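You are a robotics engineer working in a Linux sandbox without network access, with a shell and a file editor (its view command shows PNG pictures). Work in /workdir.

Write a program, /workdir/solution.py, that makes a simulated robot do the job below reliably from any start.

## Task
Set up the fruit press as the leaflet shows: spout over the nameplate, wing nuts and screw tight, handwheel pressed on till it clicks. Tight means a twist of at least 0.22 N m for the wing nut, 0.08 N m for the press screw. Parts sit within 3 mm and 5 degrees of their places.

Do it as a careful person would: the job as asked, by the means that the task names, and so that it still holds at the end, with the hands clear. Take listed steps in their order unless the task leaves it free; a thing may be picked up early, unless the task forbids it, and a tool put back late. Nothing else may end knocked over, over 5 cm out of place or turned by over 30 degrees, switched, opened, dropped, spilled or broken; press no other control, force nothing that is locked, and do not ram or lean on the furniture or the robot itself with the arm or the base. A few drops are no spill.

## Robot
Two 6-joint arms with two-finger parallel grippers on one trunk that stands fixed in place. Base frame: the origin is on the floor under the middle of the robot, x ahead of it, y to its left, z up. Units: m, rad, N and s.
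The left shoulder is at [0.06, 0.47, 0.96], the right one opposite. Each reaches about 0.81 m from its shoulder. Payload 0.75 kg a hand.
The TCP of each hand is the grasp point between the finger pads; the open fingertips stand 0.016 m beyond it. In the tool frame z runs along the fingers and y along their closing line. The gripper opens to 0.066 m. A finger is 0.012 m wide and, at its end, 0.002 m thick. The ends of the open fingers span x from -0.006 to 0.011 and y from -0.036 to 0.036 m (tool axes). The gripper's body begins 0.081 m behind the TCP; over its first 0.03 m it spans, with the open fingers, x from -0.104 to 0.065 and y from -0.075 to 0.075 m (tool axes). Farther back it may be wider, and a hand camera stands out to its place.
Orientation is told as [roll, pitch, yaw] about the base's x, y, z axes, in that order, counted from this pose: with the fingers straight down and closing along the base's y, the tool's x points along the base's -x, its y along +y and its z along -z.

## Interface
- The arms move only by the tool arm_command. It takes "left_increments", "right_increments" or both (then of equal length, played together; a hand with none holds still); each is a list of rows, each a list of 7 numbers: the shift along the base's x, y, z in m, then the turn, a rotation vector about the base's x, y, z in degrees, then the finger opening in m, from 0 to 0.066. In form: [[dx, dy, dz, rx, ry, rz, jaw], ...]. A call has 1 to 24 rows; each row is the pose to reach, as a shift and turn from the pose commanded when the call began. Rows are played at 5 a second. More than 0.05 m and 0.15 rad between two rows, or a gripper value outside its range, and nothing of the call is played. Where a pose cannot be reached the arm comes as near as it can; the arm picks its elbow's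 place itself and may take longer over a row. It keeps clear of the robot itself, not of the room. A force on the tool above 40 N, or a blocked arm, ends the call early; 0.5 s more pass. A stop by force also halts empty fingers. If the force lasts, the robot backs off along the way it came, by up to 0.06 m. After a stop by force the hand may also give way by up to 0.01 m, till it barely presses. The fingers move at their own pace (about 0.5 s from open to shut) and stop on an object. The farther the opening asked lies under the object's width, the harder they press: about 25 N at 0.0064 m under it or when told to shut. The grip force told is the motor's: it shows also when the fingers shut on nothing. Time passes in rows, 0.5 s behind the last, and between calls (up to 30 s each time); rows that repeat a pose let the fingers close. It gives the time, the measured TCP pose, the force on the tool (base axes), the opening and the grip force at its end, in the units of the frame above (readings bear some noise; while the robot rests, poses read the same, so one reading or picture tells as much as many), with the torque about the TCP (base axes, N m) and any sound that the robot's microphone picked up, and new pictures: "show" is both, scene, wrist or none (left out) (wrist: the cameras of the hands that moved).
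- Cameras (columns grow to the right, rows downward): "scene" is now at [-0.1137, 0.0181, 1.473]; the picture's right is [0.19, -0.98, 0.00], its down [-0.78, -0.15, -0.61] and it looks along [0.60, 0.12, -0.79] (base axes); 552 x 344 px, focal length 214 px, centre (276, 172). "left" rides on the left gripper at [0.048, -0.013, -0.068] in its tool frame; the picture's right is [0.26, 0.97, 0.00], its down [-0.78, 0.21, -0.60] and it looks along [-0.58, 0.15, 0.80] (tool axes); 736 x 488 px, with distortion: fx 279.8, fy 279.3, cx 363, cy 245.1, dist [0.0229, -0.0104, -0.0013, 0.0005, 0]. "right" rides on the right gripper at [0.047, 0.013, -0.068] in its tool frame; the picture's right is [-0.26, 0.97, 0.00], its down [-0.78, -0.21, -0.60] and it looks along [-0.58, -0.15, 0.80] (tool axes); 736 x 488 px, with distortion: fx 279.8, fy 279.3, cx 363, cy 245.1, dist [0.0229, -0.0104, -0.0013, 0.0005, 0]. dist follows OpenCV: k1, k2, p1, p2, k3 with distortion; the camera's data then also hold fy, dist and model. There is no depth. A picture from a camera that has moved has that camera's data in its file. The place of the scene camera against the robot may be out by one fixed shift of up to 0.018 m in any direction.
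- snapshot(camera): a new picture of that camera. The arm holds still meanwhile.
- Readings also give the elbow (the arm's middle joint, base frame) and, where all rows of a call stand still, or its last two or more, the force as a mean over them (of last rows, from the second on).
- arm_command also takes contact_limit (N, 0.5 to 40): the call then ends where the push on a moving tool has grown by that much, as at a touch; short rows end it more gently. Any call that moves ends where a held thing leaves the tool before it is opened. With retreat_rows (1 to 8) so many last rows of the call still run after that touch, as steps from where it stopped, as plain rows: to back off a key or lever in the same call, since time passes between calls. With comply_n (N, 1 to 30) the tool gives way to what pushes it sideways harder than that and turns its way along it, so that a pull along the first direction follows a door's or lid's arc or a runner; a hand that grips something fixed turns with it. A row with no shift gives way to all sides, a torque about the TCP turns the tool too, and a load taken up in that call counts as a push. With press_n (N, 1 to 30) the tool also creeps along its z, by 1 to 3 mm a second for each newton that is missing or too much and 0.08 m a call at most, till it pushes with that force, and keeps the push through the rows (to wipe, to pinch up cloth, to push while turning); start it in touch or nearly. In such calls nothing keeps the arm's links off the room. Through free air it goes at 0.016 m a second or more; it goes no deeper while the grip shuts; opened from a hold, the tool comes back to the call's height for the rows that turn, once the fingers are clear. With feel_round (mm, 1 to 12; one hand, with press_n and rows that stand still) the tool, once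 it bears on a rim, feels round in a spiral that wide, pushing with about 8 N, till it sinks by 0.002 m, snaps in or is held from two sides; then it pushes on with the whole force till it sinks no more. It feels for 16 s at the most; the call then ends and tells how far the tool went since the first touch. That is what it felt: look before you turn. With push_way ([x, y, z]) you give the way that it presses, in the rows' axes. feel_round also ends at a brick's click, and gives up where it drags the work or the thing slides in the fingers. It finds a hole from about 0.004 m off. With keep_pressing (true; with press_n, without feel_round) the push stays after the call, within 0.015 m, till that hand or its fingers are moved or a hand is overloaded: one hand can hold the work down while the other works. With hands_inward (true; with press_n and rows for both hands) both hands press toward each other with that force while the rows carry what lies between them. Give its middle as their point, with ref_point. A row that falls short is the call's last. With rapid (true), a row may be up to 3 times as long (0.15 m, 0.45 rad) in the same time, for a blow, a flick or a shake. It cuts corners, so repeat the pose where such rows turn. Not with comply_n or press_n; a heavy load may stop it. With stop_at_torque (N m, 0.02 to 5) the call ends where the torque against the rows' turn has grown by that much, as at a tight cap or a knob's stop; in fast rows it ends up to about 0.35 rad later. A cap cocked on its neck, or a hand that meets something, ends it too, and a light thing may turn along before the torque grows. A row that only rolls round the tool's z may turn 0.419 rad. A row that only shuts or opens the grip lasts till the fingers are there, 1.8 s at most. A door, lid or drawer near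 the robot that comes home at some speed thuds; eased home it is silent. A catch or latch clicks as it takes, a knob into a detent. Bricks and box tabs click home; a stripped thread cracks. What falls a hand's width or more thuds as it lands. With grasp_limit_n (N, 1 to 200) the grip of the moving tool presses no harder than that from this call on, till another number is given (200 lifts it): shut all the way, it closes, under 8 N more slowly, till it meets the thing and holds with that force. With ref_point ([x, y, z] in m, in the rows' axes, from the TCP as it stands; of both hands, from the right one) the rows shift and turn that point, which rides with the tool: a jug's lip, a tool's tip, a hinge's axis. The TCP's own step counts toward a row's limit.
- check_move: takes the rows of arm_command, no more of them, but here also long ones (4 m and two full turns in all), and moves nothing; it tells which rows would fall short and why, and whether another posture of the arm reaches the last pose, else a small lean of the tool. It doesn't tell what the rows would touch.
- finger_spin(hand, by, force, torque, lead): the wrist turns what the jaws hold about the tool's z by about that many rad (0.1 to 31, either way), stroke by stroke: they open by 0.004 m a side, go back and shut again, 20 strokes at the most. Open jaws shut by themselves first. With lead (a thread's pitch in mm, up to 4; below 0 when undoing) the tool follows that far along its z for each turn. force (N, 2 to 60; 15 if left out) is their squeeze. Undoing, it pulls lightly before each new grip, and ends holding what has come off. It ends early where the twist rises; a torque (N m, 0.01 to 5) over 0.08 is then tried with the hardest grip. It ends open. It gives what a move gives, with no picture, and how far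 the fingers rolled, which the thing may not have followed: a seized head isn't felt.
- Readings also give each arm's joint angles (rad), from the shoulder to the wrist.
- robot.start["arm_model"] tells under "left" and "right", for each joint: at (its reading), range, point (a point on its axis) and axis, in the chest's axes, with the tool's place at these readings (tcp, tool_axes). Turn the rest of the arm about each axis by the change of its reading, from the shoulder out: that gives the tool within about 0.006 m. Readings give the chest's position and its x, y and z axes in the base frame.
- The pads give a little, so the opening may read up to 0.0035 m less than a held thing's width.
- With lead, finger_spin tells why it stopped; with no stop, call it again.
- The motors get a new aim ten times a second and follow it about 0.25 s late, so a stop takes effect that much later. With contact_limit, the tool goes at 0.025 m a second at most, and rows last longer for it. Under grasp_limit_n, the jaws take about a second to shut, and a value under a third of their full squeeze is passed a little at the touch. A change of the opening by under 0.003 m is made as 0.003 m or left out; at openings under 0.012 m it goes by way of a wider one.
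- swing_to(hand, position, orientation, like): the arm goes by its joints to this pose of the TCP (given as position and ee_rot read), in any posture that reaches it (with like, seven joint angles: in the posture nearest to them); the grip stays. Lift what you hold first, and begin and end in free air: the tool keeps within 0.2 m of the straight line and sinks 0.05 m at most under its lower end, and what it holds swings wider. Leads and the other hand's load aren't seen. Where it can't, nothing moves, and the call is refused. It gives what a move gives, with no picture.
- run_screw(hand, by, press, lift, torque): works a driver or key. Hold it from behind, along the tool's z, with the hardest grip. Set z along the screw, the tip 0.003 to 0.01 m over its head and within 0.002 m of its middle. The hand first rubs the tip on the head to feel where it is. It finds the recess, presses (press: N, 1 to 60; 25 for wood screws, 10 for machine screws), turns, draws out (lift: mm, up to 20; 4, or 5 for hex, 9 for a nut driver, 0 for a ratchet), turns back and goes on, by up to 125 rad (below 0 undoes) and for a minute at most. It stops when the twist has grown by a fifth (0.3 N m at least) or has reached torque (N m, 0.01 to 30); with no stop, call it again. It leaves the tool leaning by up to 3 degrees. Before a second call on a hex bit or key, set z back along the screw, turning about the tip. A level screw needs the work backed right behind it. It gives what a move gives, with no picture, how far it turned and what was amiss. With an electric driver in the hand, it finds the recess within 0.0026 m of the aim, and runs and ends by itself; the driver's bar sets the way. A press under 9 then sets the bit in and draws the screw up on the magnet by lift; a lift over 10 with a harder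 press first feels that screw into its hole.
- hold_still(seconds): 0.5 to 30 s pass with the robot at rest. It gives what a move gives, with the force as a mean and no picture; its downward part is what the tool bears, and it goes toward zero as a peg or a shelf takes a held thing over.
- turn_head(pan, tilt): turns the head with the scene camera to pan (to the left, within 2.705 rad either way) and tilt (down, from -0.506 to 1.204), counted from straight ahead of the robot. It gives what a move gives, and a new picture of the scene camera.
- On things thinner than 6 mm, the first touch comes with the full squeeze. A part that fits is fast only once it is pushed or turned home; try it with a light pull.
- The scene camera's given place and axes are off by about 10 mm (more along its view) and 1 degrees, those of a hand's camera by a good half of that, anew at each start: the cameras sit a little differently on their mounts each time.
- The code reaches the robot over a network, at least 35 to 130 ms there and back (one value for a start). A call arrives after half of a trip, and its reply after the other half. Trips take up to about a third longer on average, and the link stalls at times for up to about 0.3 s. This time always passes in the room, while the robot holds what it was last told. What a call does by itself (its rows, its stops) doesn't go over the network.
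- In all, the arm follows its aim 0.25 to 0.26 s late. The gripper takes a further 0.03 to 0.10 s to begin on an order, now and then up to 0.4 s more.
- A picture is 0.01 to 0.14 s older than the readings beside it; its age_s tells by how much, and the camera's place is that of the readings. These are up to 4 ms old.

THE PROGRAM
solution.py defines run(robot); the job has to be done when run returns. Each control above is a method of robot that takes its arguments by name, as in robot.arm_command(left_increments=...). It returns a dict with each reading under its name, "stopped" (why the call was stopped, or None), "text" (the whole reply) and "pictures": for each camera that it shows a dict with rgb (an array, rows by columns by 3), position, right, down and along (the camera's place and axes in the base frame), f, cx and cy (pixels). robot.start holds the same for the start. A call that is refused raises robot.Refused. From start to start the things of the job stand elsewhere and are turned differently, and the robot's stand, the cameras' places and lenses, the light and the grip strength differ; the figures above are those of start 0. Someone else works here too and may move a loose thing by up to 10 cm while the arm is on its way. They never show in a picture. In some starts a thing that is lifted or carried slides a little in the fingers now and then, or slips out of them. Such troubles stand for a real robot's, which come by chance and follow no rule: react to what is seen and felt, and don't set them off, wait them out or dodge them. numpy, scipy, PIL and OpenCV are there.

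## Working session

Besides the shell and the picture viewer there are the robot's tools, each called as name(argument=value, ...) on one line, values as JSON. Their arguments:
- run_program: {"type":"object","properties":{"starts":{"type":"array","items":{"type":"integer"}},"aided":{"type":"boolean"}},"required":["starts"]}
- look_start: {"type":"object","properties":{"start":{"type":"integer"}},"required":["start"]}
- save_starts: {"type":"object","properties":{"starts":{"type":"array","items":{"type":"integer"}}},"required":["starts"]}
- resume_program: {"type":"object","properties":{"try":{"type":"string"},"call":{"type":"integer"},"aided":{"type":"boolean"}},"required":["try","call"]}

Start 0 reads:
clock: 0.0
left_position: [0.3121, 0.1665, 1.0506]
left_ee_rot: [0.012, 0.009, -0.004]
left_force: [0.3, -0.3, 0.3]
left_ft_torque: [-0.03, -0.05, -0.02]
left_gripper_width: 0.066
left_grasp_force: 0.0
left_joint angles: [0.878, 0.129, 0.0, 1.44, 0.0, 1.588, 0.874]
left_elbow: [0.1222, 0.395, 1.2499]
right_position: [0.3313, -0.1185, 0.9939]
right_ee_rot: [-0.01, 0.012, 0.004]
right_force: [0.5, -0.8, 0.0]
right_ft_torque: [-0.02, -0.02, -0.02]
right_gripper_width: 0.066
right_grasp_force: 0.1
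right_joint angles: [0.913, 0.314, 0.0, 1.368, 0.003, 1.477, 0.908]
right_elbow: [0.151, -0.3518, 1.227]
chest position: [-0.0, -0.0001, 0.96]
chest axes: [[1.0, 0.0, 0.0], [0.0, 1.0, 0.0], [0.0, 0.0, 1.0]]
head pan, tilt: [0.192, 0.913]
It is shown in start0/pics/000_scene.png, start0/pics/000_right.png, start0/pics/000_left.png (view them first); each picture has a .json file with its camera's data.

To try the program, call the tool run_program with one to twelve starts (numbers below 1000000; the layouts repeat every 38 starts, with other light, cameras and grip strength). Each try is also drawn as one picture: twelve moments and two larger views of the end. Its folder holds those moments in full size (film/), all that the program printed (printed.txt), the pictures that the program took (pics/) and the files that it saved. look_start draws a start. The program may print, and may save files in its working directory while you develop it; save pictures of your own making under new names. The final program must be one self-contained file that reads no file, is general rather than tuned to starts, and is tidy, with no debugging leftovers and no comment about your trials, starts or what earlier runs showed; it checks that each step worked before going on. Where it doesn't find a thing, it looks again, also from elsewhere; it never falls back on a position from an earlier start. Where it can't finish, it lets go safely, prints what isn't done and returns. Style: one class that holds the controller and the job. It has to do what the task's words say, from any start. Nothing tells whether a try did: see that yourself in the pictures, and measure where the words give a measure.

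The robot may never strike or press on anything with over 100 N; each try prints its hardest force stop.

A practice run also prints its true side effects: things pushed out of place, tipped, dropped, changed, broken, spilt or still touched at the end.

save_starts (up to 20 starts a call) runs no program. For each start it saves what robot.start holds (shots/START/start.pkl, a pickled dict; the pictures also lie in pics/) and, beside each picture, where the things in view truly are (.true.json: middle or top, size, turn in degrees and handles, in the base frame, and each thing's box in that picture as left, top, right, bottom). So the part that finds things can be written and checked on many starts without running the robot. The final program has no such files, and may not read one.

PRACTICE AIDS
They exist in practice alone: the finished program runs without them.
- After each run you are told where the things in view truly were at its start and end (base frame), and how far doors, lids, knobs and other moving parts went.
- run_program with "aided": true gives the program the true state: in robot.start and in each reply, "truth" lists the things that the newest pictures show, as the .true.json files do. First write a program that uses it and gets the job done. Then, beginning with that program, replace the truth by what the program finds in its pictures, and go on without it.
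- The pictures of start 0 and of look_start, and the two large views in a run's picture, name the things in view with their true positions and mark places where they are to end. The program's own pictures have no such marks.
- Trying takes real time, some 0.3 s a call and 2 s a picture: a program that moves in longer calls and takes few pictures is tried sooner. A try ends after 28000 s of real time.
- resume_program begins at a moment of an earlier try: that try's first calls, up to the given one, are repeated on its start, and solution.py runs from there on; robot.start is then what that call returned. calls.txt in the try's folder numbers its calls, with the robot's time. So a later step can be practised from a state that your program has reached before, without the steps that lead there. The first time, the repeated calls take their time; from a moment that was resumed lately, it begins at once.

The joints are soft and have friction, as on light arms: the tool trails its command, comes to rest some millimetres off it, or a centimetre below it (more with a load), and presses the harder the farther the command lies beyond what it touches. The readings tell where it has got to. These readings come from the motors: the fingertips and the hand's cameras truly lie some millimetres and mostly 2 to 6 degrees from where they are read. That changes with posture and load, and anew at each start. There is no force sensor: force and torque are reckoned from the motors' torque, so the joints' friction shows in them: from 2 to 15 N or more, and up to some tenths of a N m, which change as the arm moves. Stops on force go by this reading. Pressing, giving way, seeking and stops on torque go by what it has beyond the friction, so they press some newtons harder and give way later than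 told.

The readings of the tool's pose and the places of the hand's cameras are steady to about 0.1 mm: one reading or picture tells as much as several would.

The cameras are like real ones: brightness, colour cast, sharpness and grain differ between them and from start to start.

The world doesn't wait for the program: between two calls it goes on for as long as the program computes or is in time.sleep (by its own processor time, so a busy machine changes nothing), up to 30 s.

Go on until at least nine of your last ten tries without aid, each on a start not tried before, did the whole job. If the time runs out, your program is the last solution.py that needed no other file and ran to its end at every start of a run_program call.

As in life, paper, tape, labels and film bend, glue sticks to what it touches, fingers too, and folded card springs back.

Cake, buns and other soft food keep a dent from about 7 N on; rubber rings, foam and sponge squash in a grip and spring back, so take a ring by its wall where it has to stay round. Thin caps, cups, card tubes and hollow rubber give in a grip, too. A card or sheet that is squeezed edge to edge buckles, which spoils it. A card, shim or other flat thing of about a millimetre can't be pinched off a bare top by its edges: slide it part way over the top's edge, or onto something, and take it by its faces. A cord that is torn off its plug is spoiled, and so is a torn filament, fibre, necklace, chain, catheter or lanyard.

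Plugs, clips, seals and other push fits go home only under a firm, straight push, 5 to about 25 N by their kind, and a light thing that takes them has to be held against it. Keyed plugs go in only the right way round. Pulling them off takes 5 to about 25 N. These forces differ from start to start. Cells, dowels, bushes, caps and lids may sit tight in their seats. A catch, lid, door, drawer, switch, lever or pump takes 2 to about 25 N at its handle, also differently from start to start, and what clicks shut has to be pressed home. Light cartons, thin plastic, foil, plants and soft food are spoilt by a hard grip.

```bash
cd /workdir; ls -laR . | head -50; cat start0/pics/*.json; nproc; free -g; python3 -c "import cv2, scipy, numpy, sys; print(cv2.__version__, scipy.__version__, numpy.__version__, sys.version)"
```

```text
.:
total 16
drwxr-xr-x  4 agent agent 4096 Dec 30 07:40 .
drwxr-xr-x 22 root  root  4096 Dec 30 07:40 ..
drwxr-xr-x  2 agent agent 4096 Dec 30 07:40 pics
drwxr-xr-x  3 agent agent 4096 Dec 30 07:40 start0

./pics:
total 8
drwxr-xr-x 2 agent agent 4096 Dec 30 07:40 .
drwxr-xr-x 4 agent agent 4096 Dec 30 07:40 ..

./start0:
total 12
drwxr-xr-x 3 agent agent 4096 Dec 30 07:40 .
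drwxr-xr-x 4 agent agent 4096 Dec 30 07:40 ..
drwxr-xr-x 2 agent agent 4096 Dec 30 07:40 pics

./start0/pics:
total 1164
drwxr-xr-x 2 agent agent   4096 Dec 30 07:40 .
drwxr-xr-x 3 agent agent   4096 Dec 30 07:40 ..
-rw-r--r-- 1 agent agent    275 Jan  1  1970 000_left.json
-rw-r--r-- 1 agent agent 454346 Jan  1  1970 000_left.png
-rw-r--r-- 1 agent agent    280 Jan  1  1970 000_right.json
-rw-r--r-- 1 agent agent 428665 Jan  1  1970 000_right.png
-rw-r--r-- 1 agent agent    197 Jan  1  1970 000_scene.json
-rw-r--r-- 1 agent agent 286149 Jan  1  1970 000_scene.png
{"position": [0.266, 0.1523, 1.1184], "right": [-0.2529, 0.9674, 0.014], "down": [0.7822, 0.1959, 0.5915], "along": [0.5694, 0.1605, -0.8062], "f": 279.8, "cx": 363.0, "cy": 245.1, "fy": 279.3, "dist": [0.0229, -0.0104, -0.0013, 0.0005, 0], "model": "radial", "age_s": 0.035}{"position": [0.2848, -0.1054, 1.0616], "right": [0.2531, 0.9674, -0.0148], "down": [0.7843, -0.1962, 0.5885], "along": [0.5665, -0.1605, -0.8084], "f": 279.8, "cx": 363.0, "cy": 245.1, "fy": 279.3, "dist": [0.0229, -0.0104, -0.0013, 0.0005, 0], "model": "radial", "age_s": 0.025}{"position": [-0.1137, 0.0181, 1.473], "right": [0.1912, -0.9816, 0.0], "down": [-0.7763, -0.1512, -0.6119], "along": [0.6006, 0.117, -0.7909], "f": 213.9, "cx": 276.0, "cy": 172.0, "age_s": 0.045}2
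               total        used        free      shared  buff/cache   available
Mem:               3           0           3           0           0           3
Swap:              0           0           0
4.12.0 1.16.1 2.3.5 3.13.15 (main, Aug  5 2026, 12:25:43) [GCC 15.3.0]
```

View /workdir/start0/pics/000_scene.png

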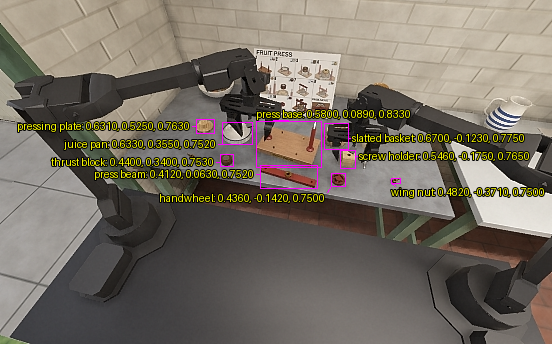

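View /workdir/start0/pics/000_right.png

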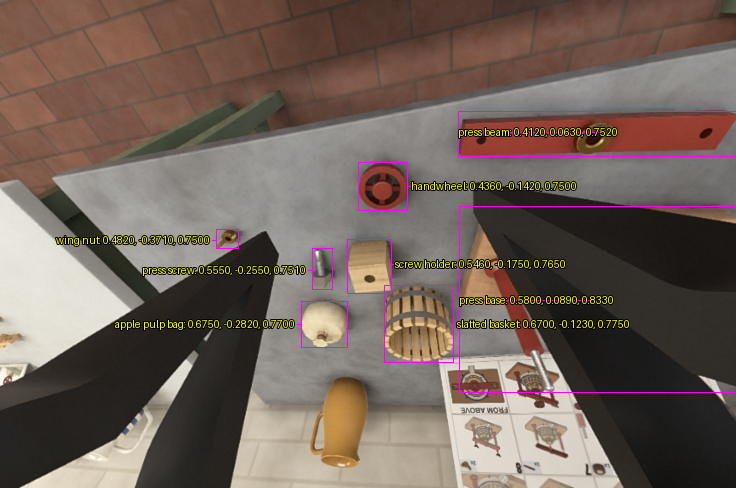

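View /workdir/start0/pics/000_left.png

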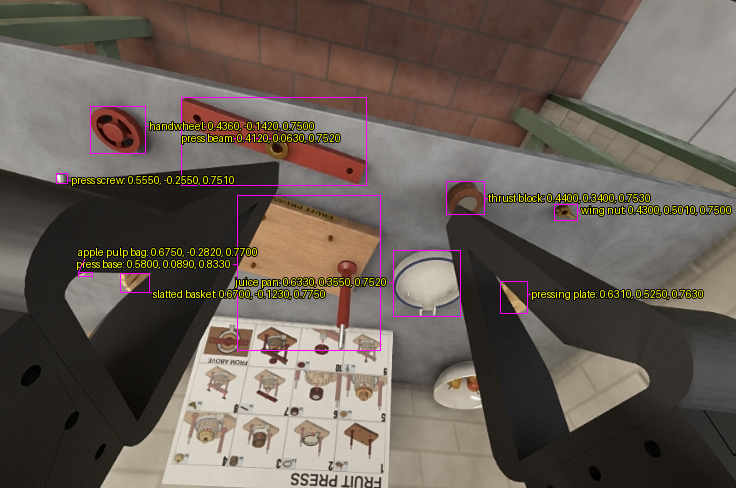

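save_starts(starts=[0,1,2,3,4,5,6,7,8,9,10,11,12,13,14,15,16,17,18,19])

```text
shots/0: start.pkl, pics/000_scene.true.json, pics/000_right.true.json, pics/000_left.true.json
shots/1: start.pkl, pics/000_scene.true.json, pics/000_right.true.json, pics/000_left.true.json
shots/2: start.pkl, pics/000_scene.true.json, pics/000_right.true.json, pics/000_left.true.json
shots/3: start.pkl, pics/000_scene.true.json, pics/000_right.true.json, pics/000_left.true.json
shots/4: start.pkl, pics/000_scene.true.json, pics/000_right.true.json, pics/000_left.true.json
shots/5: start.pkl, pics/000_scene.true.json, pics/000_right.true.json, pics/000_left.true.json
shots/6: start.pkl, pics/000_scene.true.json, pics/000_right.true.json, pics/000_left.true.json
shots/7: start.pkl, pics/000_scene.true.json, pics/000_right.true.json, pics/000_left.true.json
shots/8: start.pkl, pics/000_scene.true.json, pics/000_right.true.json, pics/000_left.true.json
shots/9: start.pkl, pics/000_scene.true.json, pics/000_right.true.json, pics/000_left.true.json
shots/10: start.pkl, pics/000_scene.true.json, pics/000_right.true.json, pics/000_left.true.json
shots/11: start.pkl, pics/000_scene.true.json, pics/000_right.true.json, pics/000_left.true.json
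shots/12: start.pkl, pics/000_scene.true.json, pics/000_right.true.json, pics/000_left.true.json
shots/13: start.pkl, pics/000_scene.true.json, pics/000_right.true.json, pics/000_left.true.json
shots/14: start.pkl, pics/000_scene.true.json, pics/000_right.true.json, pics/000_left.true.json
shots/15: start.pkl, pics/000_scene.true.json, pics/000_right.true.json, pics/000_left.true.json
shots/16: start.pkl, pics/000_scene.true.json, pics/000_right.true.json, pics/000_left.true.json
shots/17: start.pkl, pics/000_scene.true.json, pics/000_right.true.json, pics/000_left.true.json
shots/18: start.pkl, pics/000_scene.true.json, pics/000_right.true.json, pics/000_left.true.json
shots/19: start.pkl, pics/000_scene.true.json, pics/000_right.true.json, pics/000_left.true.json
```

look_start(start=1)

```text
clock: 0.0
left_position: [0.2864, 0.0322, 1.0585]
left_ee_rot: [0.016, 0.005, -0.004]
left_force: [-0.2, -0.7, 0.5]
left_ft_torque: [0.04, 0.01, 0.0]
left_gripper_width: 0.0659
left_grasp_force: 0.1
left_joint angles: [1.094, 0.538, 0.0, 0.792, -0.002, 1.827, 1.089]
left_elbow: [0.1539, 0.288, 1.1871]
right_position: [0.4167, -0.3815, 1.0076]
right_ee_rot: [-0.005, 0.012, 0.002]
right_force: [-0.1, -0.5, -0.3]
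right_ft_torque: [0.0, -0.01, -0.02]
right_gripper_width: 0.0659
right_grasp_force: 0.0
right_joint angles: [0.244, 0.051, 0.0, 1.686, -0.002, 1.419, 0.243]
right_elbow: [0.132, -0.4519, 1.2571]
chest position: [-0.0001, 0.0001, 0.96]
chest axes: [[1.0, 0.0, 0.0], [0.0, 1.0, 0.0], [0.0, 0.0, 1.0]]
head pan, tilt: [-0.244, 0.859]
pictures: runs/002_start1/pics/000_scene.png, runs/002_start1/pics/000_right.png, runs/002_start1/pics/000_left.png
```

```bash
cd /workdir; ls -R shots/0 runs; for c in scene left right; do echo $c; cat shots/0/pics/000_$c.true.json; echo; done; python3 -c "
import pickle
s=pickle.load(open('shots/0/start.pkl','rb'))
for k,v in s.items():
    if k=='pictures':
        for c,p in v.items(): print(c,{a:(b if a!='rgb' else b.shape) for a,b in p.items()})
    else: print(k,':',v)
"
```

```text
runs:
002_start1

runs/002_start1:
pics

runs/002_start1/pics:
000_left.json
000_left.png
000_right.json
000_right.png
000_scene.json
000_scene.png

shots/0:
pics
start.pkl

shots/0/pics:
000_left.json
000_left.png
000_left.true.json
000_right.json
000_right.png
000_right.true.json
000_scene.json
000_scene.png
000_scene.true.json
scene
{"time_s": 0.0, "things": [{"name": "press base", "centre": [0.58, 0.089, 0.833], "size": [0.26, 0.16, 0.186], "yaw": -100.0, "tilt": 0, "foot_top_z": [0.74, 0.926], "box": [256, 121, 321, 167]}, {"name": "juice pan", "centre": [0.633, 0.355, 0.752], "size": [0.14, 0.17, 0.024], "yaw": 106.0, "tilt": 0, "foot_top_z": [0.74, 0.764], "box": [222, 122, 252, 144]}, {"name": "slatted basket", "centre": [0.67, -0.123, 0.775], "size": [0.102, 0.102, 0.07], "yaw": -87.0, "tilt": 0, "foot_top_z": [0.74, 0.81], "box": [324, 123, 348, 149]}, {"name": "apple pulp bag", "centre": [0.675, -0.282, 0.77], "size": [0.08, 0.08, 0.06], "yaw": 57.0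, "tilt": 0, "foot_top_z": [0.74, 0.8]}, {"name": "pressing plate", "centre": [0.631, 0.525, 0.763], "size": [0.083, 0.083, 0.046], "yaw": 24.0, "tilt": 0, "foot_top_z": [0.74, 0.786], "box": [196, 119, 214, 133]}, {"name": "thrust block", "centre": [0.44, 0.34, 0.753], "size": [0.05, 0.05, 0.026], "yaw": 38.0, "tilt": 0, "foot_top_z": [0.74, 0.766], "box": [220, 154, 233, 166]}, {"name": "press beam", "centre": [0.412, 0.063, 0.752], "size": [0.236, 0.032, 0.024], "yaw": -98.0, "tilt": 0, "foot_top_z": [0.74, 0.764], "box": [260, 165, 317, 188]}, {"name": "wing nut", "centre": [0.43, 0.501, 0.75], "size": [0.041, 0.018, 0.02], "yaw": -102.0, "tilt": 0, "foot_top_z": [0.74, 0.76]}, {"name": "wing nut", "centre": [0.482, -0.371, 0.75], "size": [0.041, 0.018, 0.02], "yaw": -67.0, "tilt": 0, "foot_top_z": [0.74, 0.76], "box": [391, 178, 400, 183]}, {"name": "press screw", "centre": [0.555, -0.255, 0.751], "size": [0.025, 0.029, 0.067], "yaw": 173.0, "tilt": 79, "foot_top_z": [0.732, 0.77]}, {"name": "handwheel", "centre": [0.436, -0.142, 0.75], "size": [0.054, 0.054, 0.02], "yaw": 169.0, "tilt": 0, "foot_top_z": [0.74, 0.76], "box": [331, 173, 345, 186]}, {"name": "screw holder", "centre": [0.546, -0.175, 0.765], "size": [0.05, 0.05, 0.05], "yaw": -90.0, "tilt": 0, "foot_top_z": [0.74, 0.79], "box": [340, 150, 355, 168]}]}
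left
{"time_s": 0.0, "things": [{"name": "press base", "centre": [0.58, 0.089, 0.833], "size": [0.26, 0.16, 0.186], "yaw": -100.0, "tilt": 0, "foot_top_z": [0.74, 0.926], "box": [237, 195, 380, 350]}, {"name": "juice pan", "centre": [0.633, 0.355, 0.752], "size": [0.14, 0.17, 0.024], "yaw": 106.0, "tilt": 0, "foot_top_z": [0.74, 0.764], "box": [393, 250, 460, 316]}, {"name": "slatted basket", "centre": [0.67, -0.123, 0.775], "size": [0.102, 0.102, 0.07], "yaw": -87.0, "tilt": 0, "foot_top_z": [0.74, 0.81], "box": [120, 273, 149, 292]}, {"name": "apple pulp bag", "centre": [0.675, -0.282, 0.77], "size": [0.08, 0.08, 0.06], "yaw": 57.0, "tilt": 0, "foot_top_z": [0.74, 0.8], "box": [78, 272, 92, 276]}, {"name": "pressing plate", "centre": [0.631, 0.525, 0.763], "size": [0.083, 0.083, 0.046], "yaw": 24.0, "tilt": 0, "foot_top_z": [0.74, 0.786], "box": [500, 281, 527, 313]}, {"name": "thrust block", "centre": [0.44, 0.34, 0.753], "size": [0.05, 0.05, 0.026], "yaw": 38.0, "tilt": 0, "foot_top_z": [0.74, 0.766], "box": [446, 181, 484, 214]}, {"name": "press beam", "centre": [0.412, 0.063, 0.752], "size": [0.236, 0.032, 0.024], "yaw": -98.0, "tilt": 0, "foot_top_z": [0.74, 0.764], "box": [181, 97, 366, 185]}, {"name": "wing nut", "centre": [0.43, 0.501, 0.75], "size": [0.041, 0.018, 0.02], "yaw": -102.0, "tilt": 0, "foot_top_z": [0.74, 0.76], "box": [554, 204, 577, 220]}, {"name": "wing nut", "centre": [0.482, -0.371, 0.75], "size": [0.041, 0.018, 0.02], "yaw": -67.0, "tilt": 0, "foot_top_z": [0.74, 0.76]}, {"name": "press screw", "centre": [0.555, -0.255, 0.751], "size": [0.025, 0.029, 0.067], "yaw": 173.0, "tilt": 79, "foot_top_z": [0.732, 0.77], "box": [56, 173, 67, 183]}, {"name": "handwheel", "centre": [0.436, -0.142, 0.75], "size": [0.054, 0.054, 0.02], "yaw": 169.0, "tilt":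 0, "foot_top_z": [0.74, 0.76], "box": [90, 106, 145, 153]}, {"name": "screw holder", "centre": [0.546, -0.175, 0.765], "size": [0.05, 0.05, 0.05], "yaw": -90.0, "tilt": 0, "foot_top_z": [0.74, 0.79]}]}
right
{"time_s": 0.0, "things": [{"name": "press base", "centre": [0.58, 0.089, 0.833], "size": [0.26, 0.16, 0.186], "yaw": -100.0, "tilt": 0, "foot_top_z": [0.74, 0.926], "box": [459, 206, 741, 392]}, {"name": "juice pan", "centre": [0.633, 0.355, 0.752], "size": [0.14, 0.17, 0.024], "yaw": 106.0, "tilt": 0, "foot_top_z": [0.74, 0.764]}, {"name": "slatted basket", "centre": [0.67, -0.123, 0.775], "size": [0.102, 0.102, 0.07], "yaw": -87.0, "tilt": 0, "foot_top_z": [0.74, 0.81], "box": [384, 285, 453, 362]}, {"name": "apple pulp bag", "centre": [0.675, -0.282, 0.77], "size": [0.08, 0.08, 0.06], "yaw": 57.0, "tilt": 0, "foot_top_z": [0.74, 0.8], "box": [301, 301, 347, 347]}, {"name": "pressing plate", "centre": [0.631, 0.525, 0.763], "size": [0.083, 0.083, 0.046], "yaw": 24.0, "tilt": 0, "foot_top_z": [0.74, 0.786]}, {"name": "thrust block", "centre": [0.44, 0.34, 0.753], "size": [0.05, 0.05, 0.026], "yaw": 38.0, "tilt": 0, "foot_top_z": [0.74, 0.766]}, {"name": "press beam", "centre": [0.412, 0.063, 0.752], "size": [0.236, 0.032, 0.024], "yaw": -98.0, "tilt": 0, "foot_top_z": [0.74, 0.764], "box": [458, 111, 740, 156]}, {"name": "wing nut", "centre": [0.43, 0.501, 0.75], "size": [0.041, 0.018, 0.02], "yaw": -102.0, "tilt": 0, "foot_top_z": [0.74, 0.76]}, {"name": "wing nut", "centre": [0.482, -0.371, 0.75], "size": [0.041, 0.018, 0.02], "yaw": -67.0, "tilt": 0, "foot_top_z": [0.74, 0.76], "box": [216, 229, 238, 248]}, {"name": "press screw", "centre": [0.555, -0.255, 0.751], "size": [0.025, 0.029, 0.067], "yaw": 173.0, "tilt": 79, "foot_top_z": [0.732, 0.77], "box": [312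, 248, 332, 289]}, {"name": "handwheel", "centre": [0.436, -0.142, 0.75], "size": [0.054, 0.054, 0.02], "yaw": 169.0, "tilt": 0, "foot_top_z": [0.74, 0.76], "box": [358, 162, 407, 210]}, {"name": "screw holder", "centre": [0.546, -0.175, 0.765], "size": [0.05, 0.05, 0.05], "yaw": -90.0, "tilt": 0, "foot_top_z": [0.74, 0.79], "box": [347, 239, 391, 293]}]}
stopped : None
text : clock: 0.0
left_position: [0.3121, 0.1665, 1.0506]
left_ee_rot: [0.012, 0.009, -0.004]
left_force: [0.3, -0.3, 0.3]
left_ft_torque: [-0.03, -0.05, -0.02]
left_gripper_width: 0.066
left_grasp_force: 0.0
left_joint angles: [0.878, 0.129, 0.0, 1.44, 0.0, 1.588, 0.874]
left_elbow: [0.1222, 0.395, 1.2499]
right_position: [0.3313, -0.1185, 0.9939]
right_ee_rot: [-0.01, 0.012, 0.004]
right_force: [0.5, -0.8, 0.0]
right_ft_torque: [-0.02, -0.02, -0.02]
right_gripper_width: 0.066
right_grasp_force: 0.1
right_joint angles: [0.913, 0.314, 0.0, 1.368, 0.003, 1.477, 0.908]
right_elbow: [0.151, -0.3518, 1.227]
chest position: [-0.0, -0.0001, 0.96]
chest axes: [[1.0, 0.0, 0.0], [0.0, 1.0, 0.0], [0.0, 0.0, 1.0]]
head pan, tilt: [0.192, 0.913]
clock : 0.0
left_position : [0.3121, 0.1665, 1.0506]
left_ee_rot : [0.012, 0.009, -0.004]
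left_force : [0.3, -0.3, 0.3]
left_ft_torque : [-0.03, -0.05, -0.02]
left_gripper_width : 0.066
left_grasp_force : 0.0
left_joint angles : [0.878, 0.129, 0.0, 1.44, 0.0, 1.588, 0.874]
left_elbow : [0.1222, 0.395, 1.2499]
right_position : [0.3313, -0.1185, 0.9939]
right_ee_rot : [-0.01, 0.012, 0.004]
right_force : [0.5, -0.8, 0.0]
right_ft_torque : [-0.02, -0.02, -0.02]
right_gripper_width : 0.066
right_grasp_force : 0.1
right_joint angles : [0.913, 0.314, 0.0, 1.368, 0.003, 1.477, 0.908]
right_elbow : [0.151, -0.3518, 1.227]
chest position : [-0.0, -0.0001, 0.96]
chest axes : [[1.0, 0.0, 0.0], [0.0, 1.0, 0.0], [0.0, 0.0, 1.0]]
head pan, tilt : [0.192, 0.913]
scene {'position': array([-0.1137,  0.0181,  1.473 ]), 'right': array([ 0.1912, -0.9816,  0.    ]), 'down': array([-0.7763, -0.1512, -0.6119]), 'along': array([ 0.6006,  0.117 , -0.7909]), 'f': 213.9, 'cx': 276.0, 'cy': 172.0, 'age_s': 0.045, 'rgb': (344, 552, 3)}
right {'position': array([ 0.2848, -0.1054,  1.0616]), 'right': array([ 0.2531,  0.9674, -0.0148]), 'down': array([ 0.7843, -0.1962,  0.5885]), 'along': array([ 0.5665, -0.1605, -0.8084]), 'f': 279.8, 'cx': 363.0, 'cy': 245.1, 'fy': 279.3, 'dist': array([ 0.0229, -0.0104, -0.0013,  0.0005,  0.    ]), 'model': 'radial', 'age_s': 0.025, 'rgb': (488, 736, 3)}
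left {'position': array([0.266 , 0.1523, 1.1184]), 'right': array([-0.2529,  0.9674,  0.014 ]), 'down': array([0.7822, 0.1959, 0.5915]), 'along': array([ 0.5694,  0.1605, -0.8062]), 'f': 279.8, 'cx': 363.0, 'cy': 245.1, 'fy': 279.3, 'dist': array([ 0.0229, -0.0104, -0.0013,  0.0005,  0.    ]), 'model': 'radial', 'age_s': 0.035, 'rgb': (488, 736, 3)}
arm_model : {'left': {'at': [0.87842, 0.12863, 0.0, 1.44077, -0.00017, 1.58825, 0.87458], 'range': [[-3.05433, 3.05433], [-1.81514, 1.22173], [0.0, 0.0], [0.03491, 3.10669], [-3.05433, 3.05433], [-1.8326, 2.19911], [-3.05433, 3.05433]], 'point': [[0.06, 0.47, -0.048], [0.06, 0.47, 0.0], [0.06, 0.47, 0.0], [0.1223, 0.3949, 0.2899], [0.25, 0.241, 0.2901], [0.3138, 0.164, 0.2903], [0.3128, 0.1653, 0.1855]], 'axis': [[0.0, 0.0, -1.0], [0.7697, 0.6384, 0.0], [0.0, 0.0, 0.0], [0.7697, 0.6384, 0.0], [-0.6384, 0.7697, -0.0013], [0.7697, 0.6384, 0.0002], [0.0101, -0.0125, 0.9999]], 'slides': [False, False, False, False, False, False, False], 'tcp': [0.3119, 0.1665, 0.0906], 'tool_axes': [[-1.0, 0.003, 0.0093], [0.0031, 0.9999, 0.0124], [-0.0093, 0.0125, -0.9999]]}, 'right': {'at': [0.91193, 0.31381, 0.0, 1.36851, 0.00401, 1.47637, 0.9074], 'range': [[-3.05433, 3.05433], [-1.81514, 1.22173], [0.0, 0.0], [0.03491, 3.10669], [-3.05433, 3.05433], [-1.8326, 2.19911], [-3.05433, 3.05433]], 'point': [[0.06, -0.47, -0.0481], [0.06, -0.47, 0.0], [0.06, -0.47, 0.0], [0.1514, -0.352, 0.267], [0.2731, -0.1948, 0.2447], [0.3339, -0.1163, 0.2336], [0.3325, -0.1174, 0.1289]], 'axis': [[0.0, 0.0, 1.0], [-0.7907, 0.6122, 0.0], [0.0, 0.0, 0.0], [-0.7907, 0.6122, 0.0], [0.6084, 0.7858, -0.1112], [-0.7904, 0.6126, 0.004], [-0.0136, -0.011, -0.9998]], 'slides': [False, False, False, False, False, False, False], 'tcp': [0.3313, -0.1185, 0.0339], 'tool_axes':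 [[-0.9999, -0.0033, 0.0128], [-0.0034, 0.9999, -0.011], [-0.0128, -0.011, -0.9999]]}}
```

View /workdir/runs/002_start1/pics/000_scene.png

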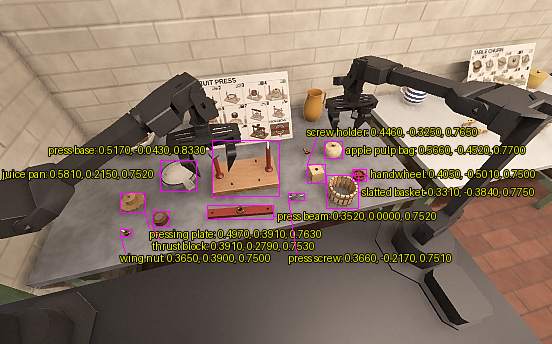

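View /workdir/runs/002_start1/pics/000_left.png

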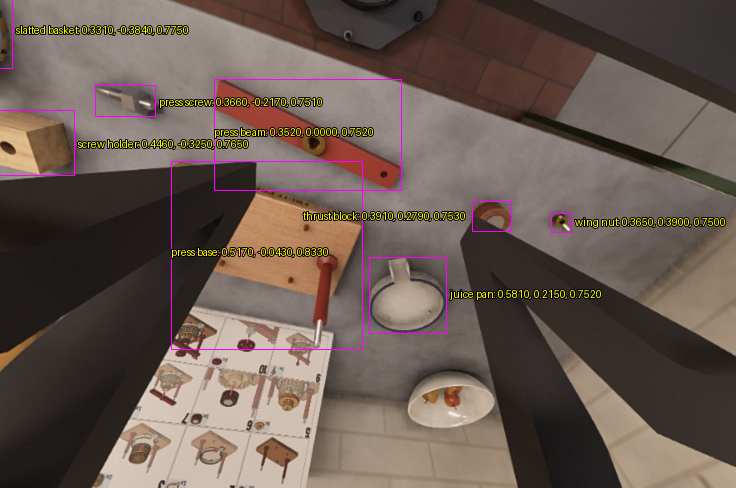

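View /workdir/runs/002_start1/pics/000_right.png

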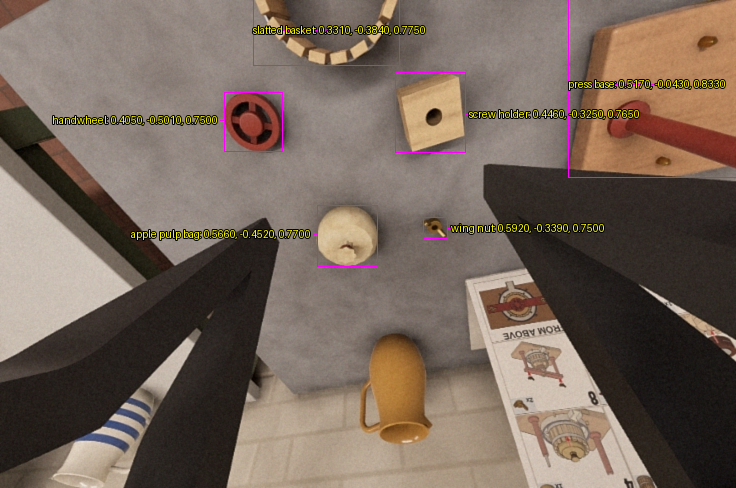

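save_starts(starts=[20,21,22,23,24,25,26,27,28,29,30,31,32,33,34,35,36,37,38,39])

```text
shots/20: start.pkl, pics/000_scene.true.json, pics/000_right.true.json, pics/000_left.true.json
shots/21: start.pkl, pics/000_scene.true.json, pics/000_right.true.json, pics/000_left.true.json
shots/22: start.pkl, pics/000_scene.true.json, pics/000_right.true.json, pics/000_left.true.json
shots/23: start.pkl, pics/000_scene.true.json, pics/000_right.true.json, pics/000_left.true.json
shots/24: start.pkl, pics/000_scene.true.json, pics/000_right.true.json, pics/000_left.true.json
shots/25: start.pkl, pics/000_scene.true.json, pics/000_right.true.json, pics/000_left.true.json
shots/26: start.pkl, pics/000_scene.true.json, pics/000_right.true.json, pics/000_left.true.json
shots/27: start.pkl, pics/000_scene.true.json, pics/000_right.true.json, pics/000_left.true.json
shots/28: start.pkl, pics/000_scene.true.json, pics/000_right.true.json, pics/000_left.true.json
shots/29: start.pkl, pics/000_scene.true.json, pics/000_right.true.json, pics/000_left.true.json
shots/30: start.pkl, pics/000_scene.true.json, pics/000_right.true.json, pics/000_left.true.json
shots/31: start.pkl, pics/000_scene.true.json, pics/000_right.true.json, pics/000_left.true.json
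shots/32: start.pkl, pics/000_scene.true.json, pics/000_right.true.json, pics/000_left.true.json
shots/33: start.pkl, pics/000_scene.true.json, pics/000_right.true.json, pics/000_left.true.json
shots/34: start.pkl, pics/000_scene.true.json, pics/000_right.true.json, pics/000_left.true.json
shots/35: start.pkl, pics/000_scene.true.json, pics/000_right.true.json, pics/000_left.true.json
shots/36: start.pkl, pics/000_scene.true.json, pics/000_right.true.json, pics/000_left.true.json
shots/37: start.pkl, pics/000_scene.true.json, pics/000_right.true.json, pics/000_left.true.json
shots/38: start.pkl, pics/000_scene.true.json, pics/000_right.true.json, pics/000_left.true.json
shots/39: start.pkl, pics/000_scene.true.json, pics/000_right.true.json, pics/000_left.true.json
```

```bash
cd /workdir; mkdir -p dev; cat > dev/tab.py <<'E'
import json,glob,sys,collections
D=collections.defaultdict(list)
for s in range(40):
    try: t=json.load(open(f'shots/{s}/pics/000_scene.true.json'))
    except: continue
    for th in t['things']:
        D[th['name']].append((s,th))
for n,l in D.items():
    print(n)
    for s,th in l:
        print('  ',s,th['centre'],th['size'],th['yaw'],th['tilt'],th['foot_top_z'], {k:v for k,v in th.items() if k not in('name','centre','size','yaw','tilt','foot_top_z','box')})
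E
python3 dev/tab.py | awk '/^[a-z]/{n=$0} n~/press base|press screw|press beam/' 
```

```text
press base
   0 [0.58, 0.089, 0.833] [0.26, 0.16, 0.186] -100.0 0 [0.74, 0.926] {}
   1 [0.517, -0.043, 0.833] [0.26, 0.16, 0.186] -94.0 0 [0.74, 0.926] {}
   2 [0.519, 0.024, 0.833] [0.26, 0.16, 0.186] 106.0 0 [0.74, 0.926] {}
   3 [0.472, -0.047, 0.833] [0.26, 0.16, 0.186] -94.0 0 [0.74, 0.926] {}
   4 [0.545, 0.11, 0.833] [0.26, 0.16, 0.186] 179.0 0 [0.74, 0.926] {}
   5 [0.505, 0.006, 0.833] [0.26, 0.16, 0.186] -81.0 0 [0.74, 0.926] {}
   6 [0.527, -0.024, 0.833] [0.26, 0.16, 0.186] -101.0 0 [0.74, 0.926] {}
   7 [0.458, -0.091, 0.833] [0.26, 0.16, 0.186] -35.0 0 [0.74, 0.926] {}
   8 [0.461, -0.066, 0.833] [0.26, 0.16, 0.186] 73.0 0 [0.74, 0.926] {}
   9 [0.435, -0.018, 0.833] [0.26, 0.16, 0.186] 13.0 0 [0.74, 0.926] {}
   10 [0.6, 0.171, 0.833] [0.26, 0.16, 0.186] -107.0 0 [0.74, 0.926] {}
   11 [0.434, -0.075, 0.833] [0.26, 0.16, 0.186] 13.0 0 [0.74, 0.926] {}
   12 [0.522, 0.006, 0.833] [0.26, 0.16, 0.186] -91.0 0 [0.74, 0.926] {}
   13 [0.499, -0.028, 0.833] [0.26, 0.16, 0.186] -86.0 0 [0.74, 0.926] {}
   14 [0.494, -0.041, 0.833] [0.26, 0.16, 0.186] -83.0 0 [0.74, 0.926] {}
   15 [0.58, -0.104, 0.833] [0.26, 0.16, 0.186] -90.0 0 [0.74, 0.926] {}
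   16 [0.466, 0.028, 0.833] [0.26, 0.16, 0.186] -91.0 0 [0.74, 0.926] {}
   17 [0.445, 0.146, 0.833] [0.26, 0.16, 0.186] -78.0 0 [0.74, 0.926] {}
   18 [0.426, -0.032, 0.833] [0.26, 0.16, 0.186] -95.0 0 [0.74, 0.926] {}
   19 [0.517, 0.009, 0.833] [0.26, 0.16, 0.186] -96.0 0 [0.74, 0.926] {}
   20 [0.55, 0.028, 0.833] [0.26, 0.16, 0.186] -116.0 0 [0.74, 0.926] {}
   21 [0.496, 0.07, 0.833] [0.26, 0.16, 0.186] -90.0 0 [0.74, 0.926] {}
   22 [0.453, 0.082, 0.833] [0.26, 0.16, 0.186] -91.0 0 [0.74, 0.926] {}
   23 [0.621, -0.06, 0.833] [0.26, 0.16, 0.186] -88.0 0 [0.74, 0.926] {}
   24 [0.594, -0.063, 0.833] [0.26, 0.16, 0.186] 174.0 0 [0.74, 0.926] {}
   25 [0.425, -0.075, 0.833] [0.26, 0.16, 0.186] -95.0 0 [0.74, 0.926] {}
   26 [0.448, 0.144, 0.833] [0.26, 0.16, 0.186] -82.0 0 [0.74, 0.926] {}
   27 [0.498, -0.095, 0.833] [0.26, 0.16, 0.186] -68.0 0 [0.74, 0.926] {}
   28 [0.443, 0.124, 0.833] [0.26, 0.16, 0.186] 178.0 0 [0.74, 0.926] {}
   29 [0.568, -0.079, 0.833] [0.26, 0.16, 0.186] -93.0 0 [0.74, 0.926] {}
   30 [0.553, 0.021, 0.833] [0.26, 0.16, 0.186] -88.0 0 [0.74, 0.926] {}
   31 [0.534, -0.059, 0.833] [0.26, 0.16, 0.186] 90.0 0 [0.74, 0.926] {}
   32 [0.486, -0.018, 0.833] [0.26, 0.16, 0.186] -146.0 0 [0.74, 0.926] {}
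   33 [0.501, -0.027, 0.833] [0.26, 0.16, 0.186] 81.0 0 [0.74, 0.926] {}
   34 [0.48, 0.065, 0.833] [0.26, 0.16, 0.186] -83.0 0 [0.74, 0.926] {}
   35 [0.508, 0.02, 0.833] [0.26, 0.16, 0.186] -95.0 0 [0.74, 0.926] {}
   36 [0.507, 0.048, 0.833] [0.26, 0.16, 0.186] 65.0 0 [0.74, 0.926] {}
   37 [0.479, 0.042, 0.833] [0.26, 0.16, 0.186] 170.0 0 [0.74, 0.926] {}
   38 [0.58, 0.089, 0.833] [0.26, 0.16, 0.186] -100.0 0 [0.74, 0.926] {}
   39 [0.517, -0.043, 0.833] [0.26, 0.16, 0.186] -94.0 0 [0.74, 0.926] {}
press beam
   0 [0.412, 0.063, 0.752] [0.236, 0.032, 0.024] -98.0 0 [0.74, 0.764] {}
   1 [0.352, 0.0, 0.752] [0.236, 0.032, 0.024] -99.0 0 [0.74, 0.764] {}
   2 [0.301, 0.027, 0.752] [0.236, 0.032, 0.024] -89.0 0 [0.74, 0.764] {}
   3 [0.319, 0.003, 0.752] [0.236, 0.032, 0.024] -87.0 0 [0.74, 0.764] {}
   4 [0.355, 0.072, 0.752] [0.236, 0.032, 0.024] 99.0 0 [0.74, 0.764] {}
   5 [0.298, 0.126, 0.752] [0.236, 0.032, 0.024] 65.0 0 [0.74, 0.764] {}
   6 [0.32, -0.032, 0.752] [0.236, 0.032, 0.024] -76.0 0 [0.74, 0.764] {}
   7 [0.237, 0.05, 0.752] [0.236, 0.032, 0.024] -92.0 0 [0.74, 0.764] {}
   8 [0.246, 0.073, 0.752] [0.236, 0.032, 0.024] 123.0 0 [0.74, 0.764] {}
   9 [0.222, -0.056, 0.752] [0.236, 0.032, 0.024] -99.0 0 [0.74, 0.764] {}
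   10 [0.386, 0.161, 0.752] [0.236, 0.032, 0.024] -92.0 0 [0.74, 0.764] {}
   11 [0.234, -0.064, 0.752] [0.236, 0.032, 0.024] 100.0 0 [0.74, 0.764] {}
   12 [0.337, -0.029, 0.752] [0.236, 0.032, 0.024] -70.0 0 [0.74, 0.764] {}
   13 [0.258, -0.159, 0.752] [0.236, 0.032, 0.024] -88.0 0 [0.74, 0.764] {}
   14 [0.317, -0.012, 0.752] [0.236, 0.032, 0.024] -69.0 0 [0.74, 0.764] {}
   15 [0.407, -0.162, 0.752] [0.236, 0.032, 0.024] -87.0 0 [0.74, 0.764] {}
   16 [0.333, 0.062, 0.752] [0.236, 0.032, 0.024] 94.0 0 [0.74, 0.764] {}
   17 [0.294, 0.085, 0.752] [0.236, 0.032, 0.024] 86.0 0 [0.74, 0.764] {}
   18 [0.28, -0.022, 0.752] [0.236, 0.032, 0.024] -94.0 0 [0.74, 0.764] {}
   19 [0.272, 0.129, 0.752] [0.236, 0.032, 0.024] -84.0 0 [0.74, 0.764] {}
   20 [0.337, 0.07, 0.752] [0.236, 0.032, 0.024] -94.0 0 [0.74, 0.764] {}
   21 [0.309, 0.071, 0.752] [0.236, 0.032, 0.024] 96.0 0 [0.74, 0.764] {}
   22 [0.58, 0.055, 0.752] [0.236, 0.032, 0.024] 92.0 0 [0.74, 0.764] {}
   23 [0.49, -0.07, 0.752] [0.236, 0.032, 0.024] -96.0 0 [0.74, 0.764] {}
   24 [0.388, -0.046, 0.752] [0.236, 0.032, 0.024] -71.0 0 [0.74, 0.764] {}
   25 [0.246, -0.101, 0.752] [0.236, 0.032, 0.024] -113.0 0 [0.74, 0.764] {}
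   26 [0.302, 0.21, 0.752] [0.236, 0.032, 0.024] -87.0 0 [0.74, 0.764] {}
   27 [0.305, -0.314, 0.752] [0.236, 0.032, 0.024] 79.0 0 [0.74, 0.764] {}
   28 [0.257, 0.178, 0.752] [0.236, 0.032, 0.024] -92.0 0 [0.74, 0.764] {}
   29 [0.384, -0.085, 0.752] [0.236, 0.032, 0.024] 69.0 0 [0.74, 0.764] {}
   30 [0.363, 0.025, 0.752] [0.236, 0.032, 0.024] 68.0 0 [0.74, 0.764] {}
   31 [0.338, -0.093, 0.752] [0.236, 0.032, 0.024] -84.0 0 [0.74, 0.764] {}
   32 [0.266, 0.02, 0.752] [0.236, 0.032, 0.024] 109.0 0 [0.74, 0.764] {}
   33 [0.319, -0.042, 0.752] [0.236, 0.032, 0.024] -94.0 0 [0.74, 0.764] {}
   34 [0.328, 0.142, 0.752] [0.236, 0.032, 0.024] -87.0 0 [0.74, 0.764] {}
   35 [0.35, 0.077, 0.752] [0.236, 0.032, 0.024] -109.0 0 [0.74, 0.764] {}
   36 [0.37, -0.152, 0.752] [0.236, 0.032, 0.024] -5.0 0 [0.74, 0.764] {}
   37 [0.277, 0.073, 0.752] [0.236, 0.032, 0.024] -75.0 0 [0.74, 0.764] {}
   38 [0.412, 0.063, 0.752] [0.236, 0.032, 0.024] -98.0 0 [0.74, 0.764] {}
   39 [0.352, 0.0, 0.752] [0.236, 0.032, 0.024] -99.0 0 [0.74, 0.764] {}
press screw
   0 [0.555, -0.255, 0.751] [0.025, 0.029, 0.067] 173.0 79 [0.732, 0.77] {}
   1 [0.366, -0.217, 0.751] [0.025, 0.029, 0.067] -87.0 79 [0.732, 0.77] {}
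   2 [0.296, -0.438, 0.751] [0.025, 0.029, 0.067] 91.0 79 [0.732, 0.77] {}
   3 [0.279, -0.245, 0.751] [0.025, 0.029, 0.067] 129.0 79 [0.732, 0.77] {}
   4 [0.437, -0.346, 0.751] [0.025, 0.029, 0.067] 159.0 79 [0.732, 0.77] {}
   5 [0.328, -0.476, 0.751] [0.025, 0.029, 0.067] -132.0 79 [0.732, 0.77] {}
   6 [0.501, -0.374, 0.751] [0.025, 0.029, 0.067] -111.0 79 [0.732, 0.77] {}
   7 [0.394, -0.605, 0.751] [0.025, 0.029, 0.067] -31.0 79 [0.732, 0.77] {}
   8 [0.223, -0.118, 0.751] [0.025, 0.029, 0.067] -51.0 79 [0.732, 0.77] {}
   9 [0.505, -0.391, 0.751] [0.025, 0.029, 0.067] -155.0 79 [0.732, 0.77] {}
   10 [0.445, -0.049, 0.751] [0.025, 0.029, 0.067] -171.0 79 [0.732, 0.77] {}
   11 [0.254, -0.39, 0.751] [0.025, 0.029, 0.067] 57.0 79 [0.732, 0.77] {}
   12 [0.46, -0.346, 0.751] [0.025, 0.029, 0.067] 45.0 79 [0.732, 0.77] {}
   13 [0.35, -0.149, 0.751] [0.025, 0.029, 0.067] -14.0 79 [0.732, 0.77] {}
   14 [0.621, -0.221, 0.751] [0.025, 0.029, 0.067] -175.0 79 [0.732, 0.77] {}
   15 [0.414, -0.367, 0.751] [0.025, 0.029, 0.067] -74.0 79 [0.732, 0.77] {}
   16 [0.444, -0.398, 0.751] [0.025, 0.029, 0.067] -164.0 79 [0.732, 0.77] {}
   17 [0.599, 0.041, 0.751] [0.025, 0.029, 0.067] -153.0 79 [0.732, 0.77] {}
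   18 [0.549, -0.436, 0.751] [0.025, 0.029, 0.067] 102.0 79 [0.732, 0.77] {}
   19 [0.269, -0.242, 0.751] [0.025, 0.029, 0.067] -116.0 79 [0.732, 0.77] {}
   20 [0.37, -0.189, 0.751] [0.025, 0.029, 0.067] -178.0 79 [0.732, 0.77] {}
   21 [0.433, -0.474, 0.751] [0.025, 0.029, 0.067] -56.0 79 [0.732, 0.77] {}
   22 [0.353, -0.371, 0.751] [0.025, 0.029, 0.067] 83.0 79 [0.732, 0.77] {}
   23 [0.444, -0.405, 0.751] [0.025, 0.029, 0.067] 105.0 79 [0.732, 0.77] {}
   24 [0.443, -0.488, 0.751] [0.025, 0.029, 0.067] 128.0 79 [0.732, 0.77] {}
   25 [0.282, -0.401, 0.751] [0.025, 0.029, 0.067] 75.0 79 [0.732, 0.77] {}
   26 [0.27, -0.007, 0.751] [0.025, 0.029, 0.067] -155.0 79 [0.732, 0.77] {}
   27 [0.376, -0.581, 0.751] [0.025, 0.029, 0.067] -151.0 79 [0.732, 0.77] {}
   28 [0.236, -0.064, 0.751] [0.025, 0.029, 0.067] -17.0 79 [0.732, 0.77] {}
   29 [0.385, -0.266, 0.751] [0.025, 0.029, 0.067] -99.0 79 [0.732, 0.77] {}
   30 [0.635, -0.152, 0.751] [0.025, 0.029, 0.067] 90.0 79 [0.732, 0.77] {}
   31 [0.419, -0.235, 0.751] [0.025, 0.029, 0.067] -155.0 79 [0.732, 0.77] {}
   32 [0.317, -0.35, 0.751] [0.025, 0.029, 0.067] 68.0 79 [0.732, 0.77] {}
   33 [0.358, -0.462, 0.751] [0.025, 0.029, 0.067] -171.0 79 [0.732, 0.77] {}
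   34 [0.322, -0.053, 0.751] [0.025, 0.029, 0.067] -103.0 79 [0.732, 0.77] {}
   35 [0.309, -0.362, 0.751] [0.025, 0.029, 0.067] 172.0 79 [0.732, 0.77] {}
   36 [0.294, 0.027, 0.751] [0.025, 0.029, 0.067] 132.0 79 [0.732, 0.77] {}
   37 [0.604, -0.288, 0.751] [0.025, 0.029, 0.067] -55.0 79 [0.732, 0.77] {}
   38 [0.555, -0.255, 0.751] [0.025, 0.029, 0.067] 173.0 79 [0.732, 0.77] {}
   39 [0.366, -0.217, 0.751] [0.025, 0.029, 0.067] -87.0 79 [0.732, 0.77] {}
```

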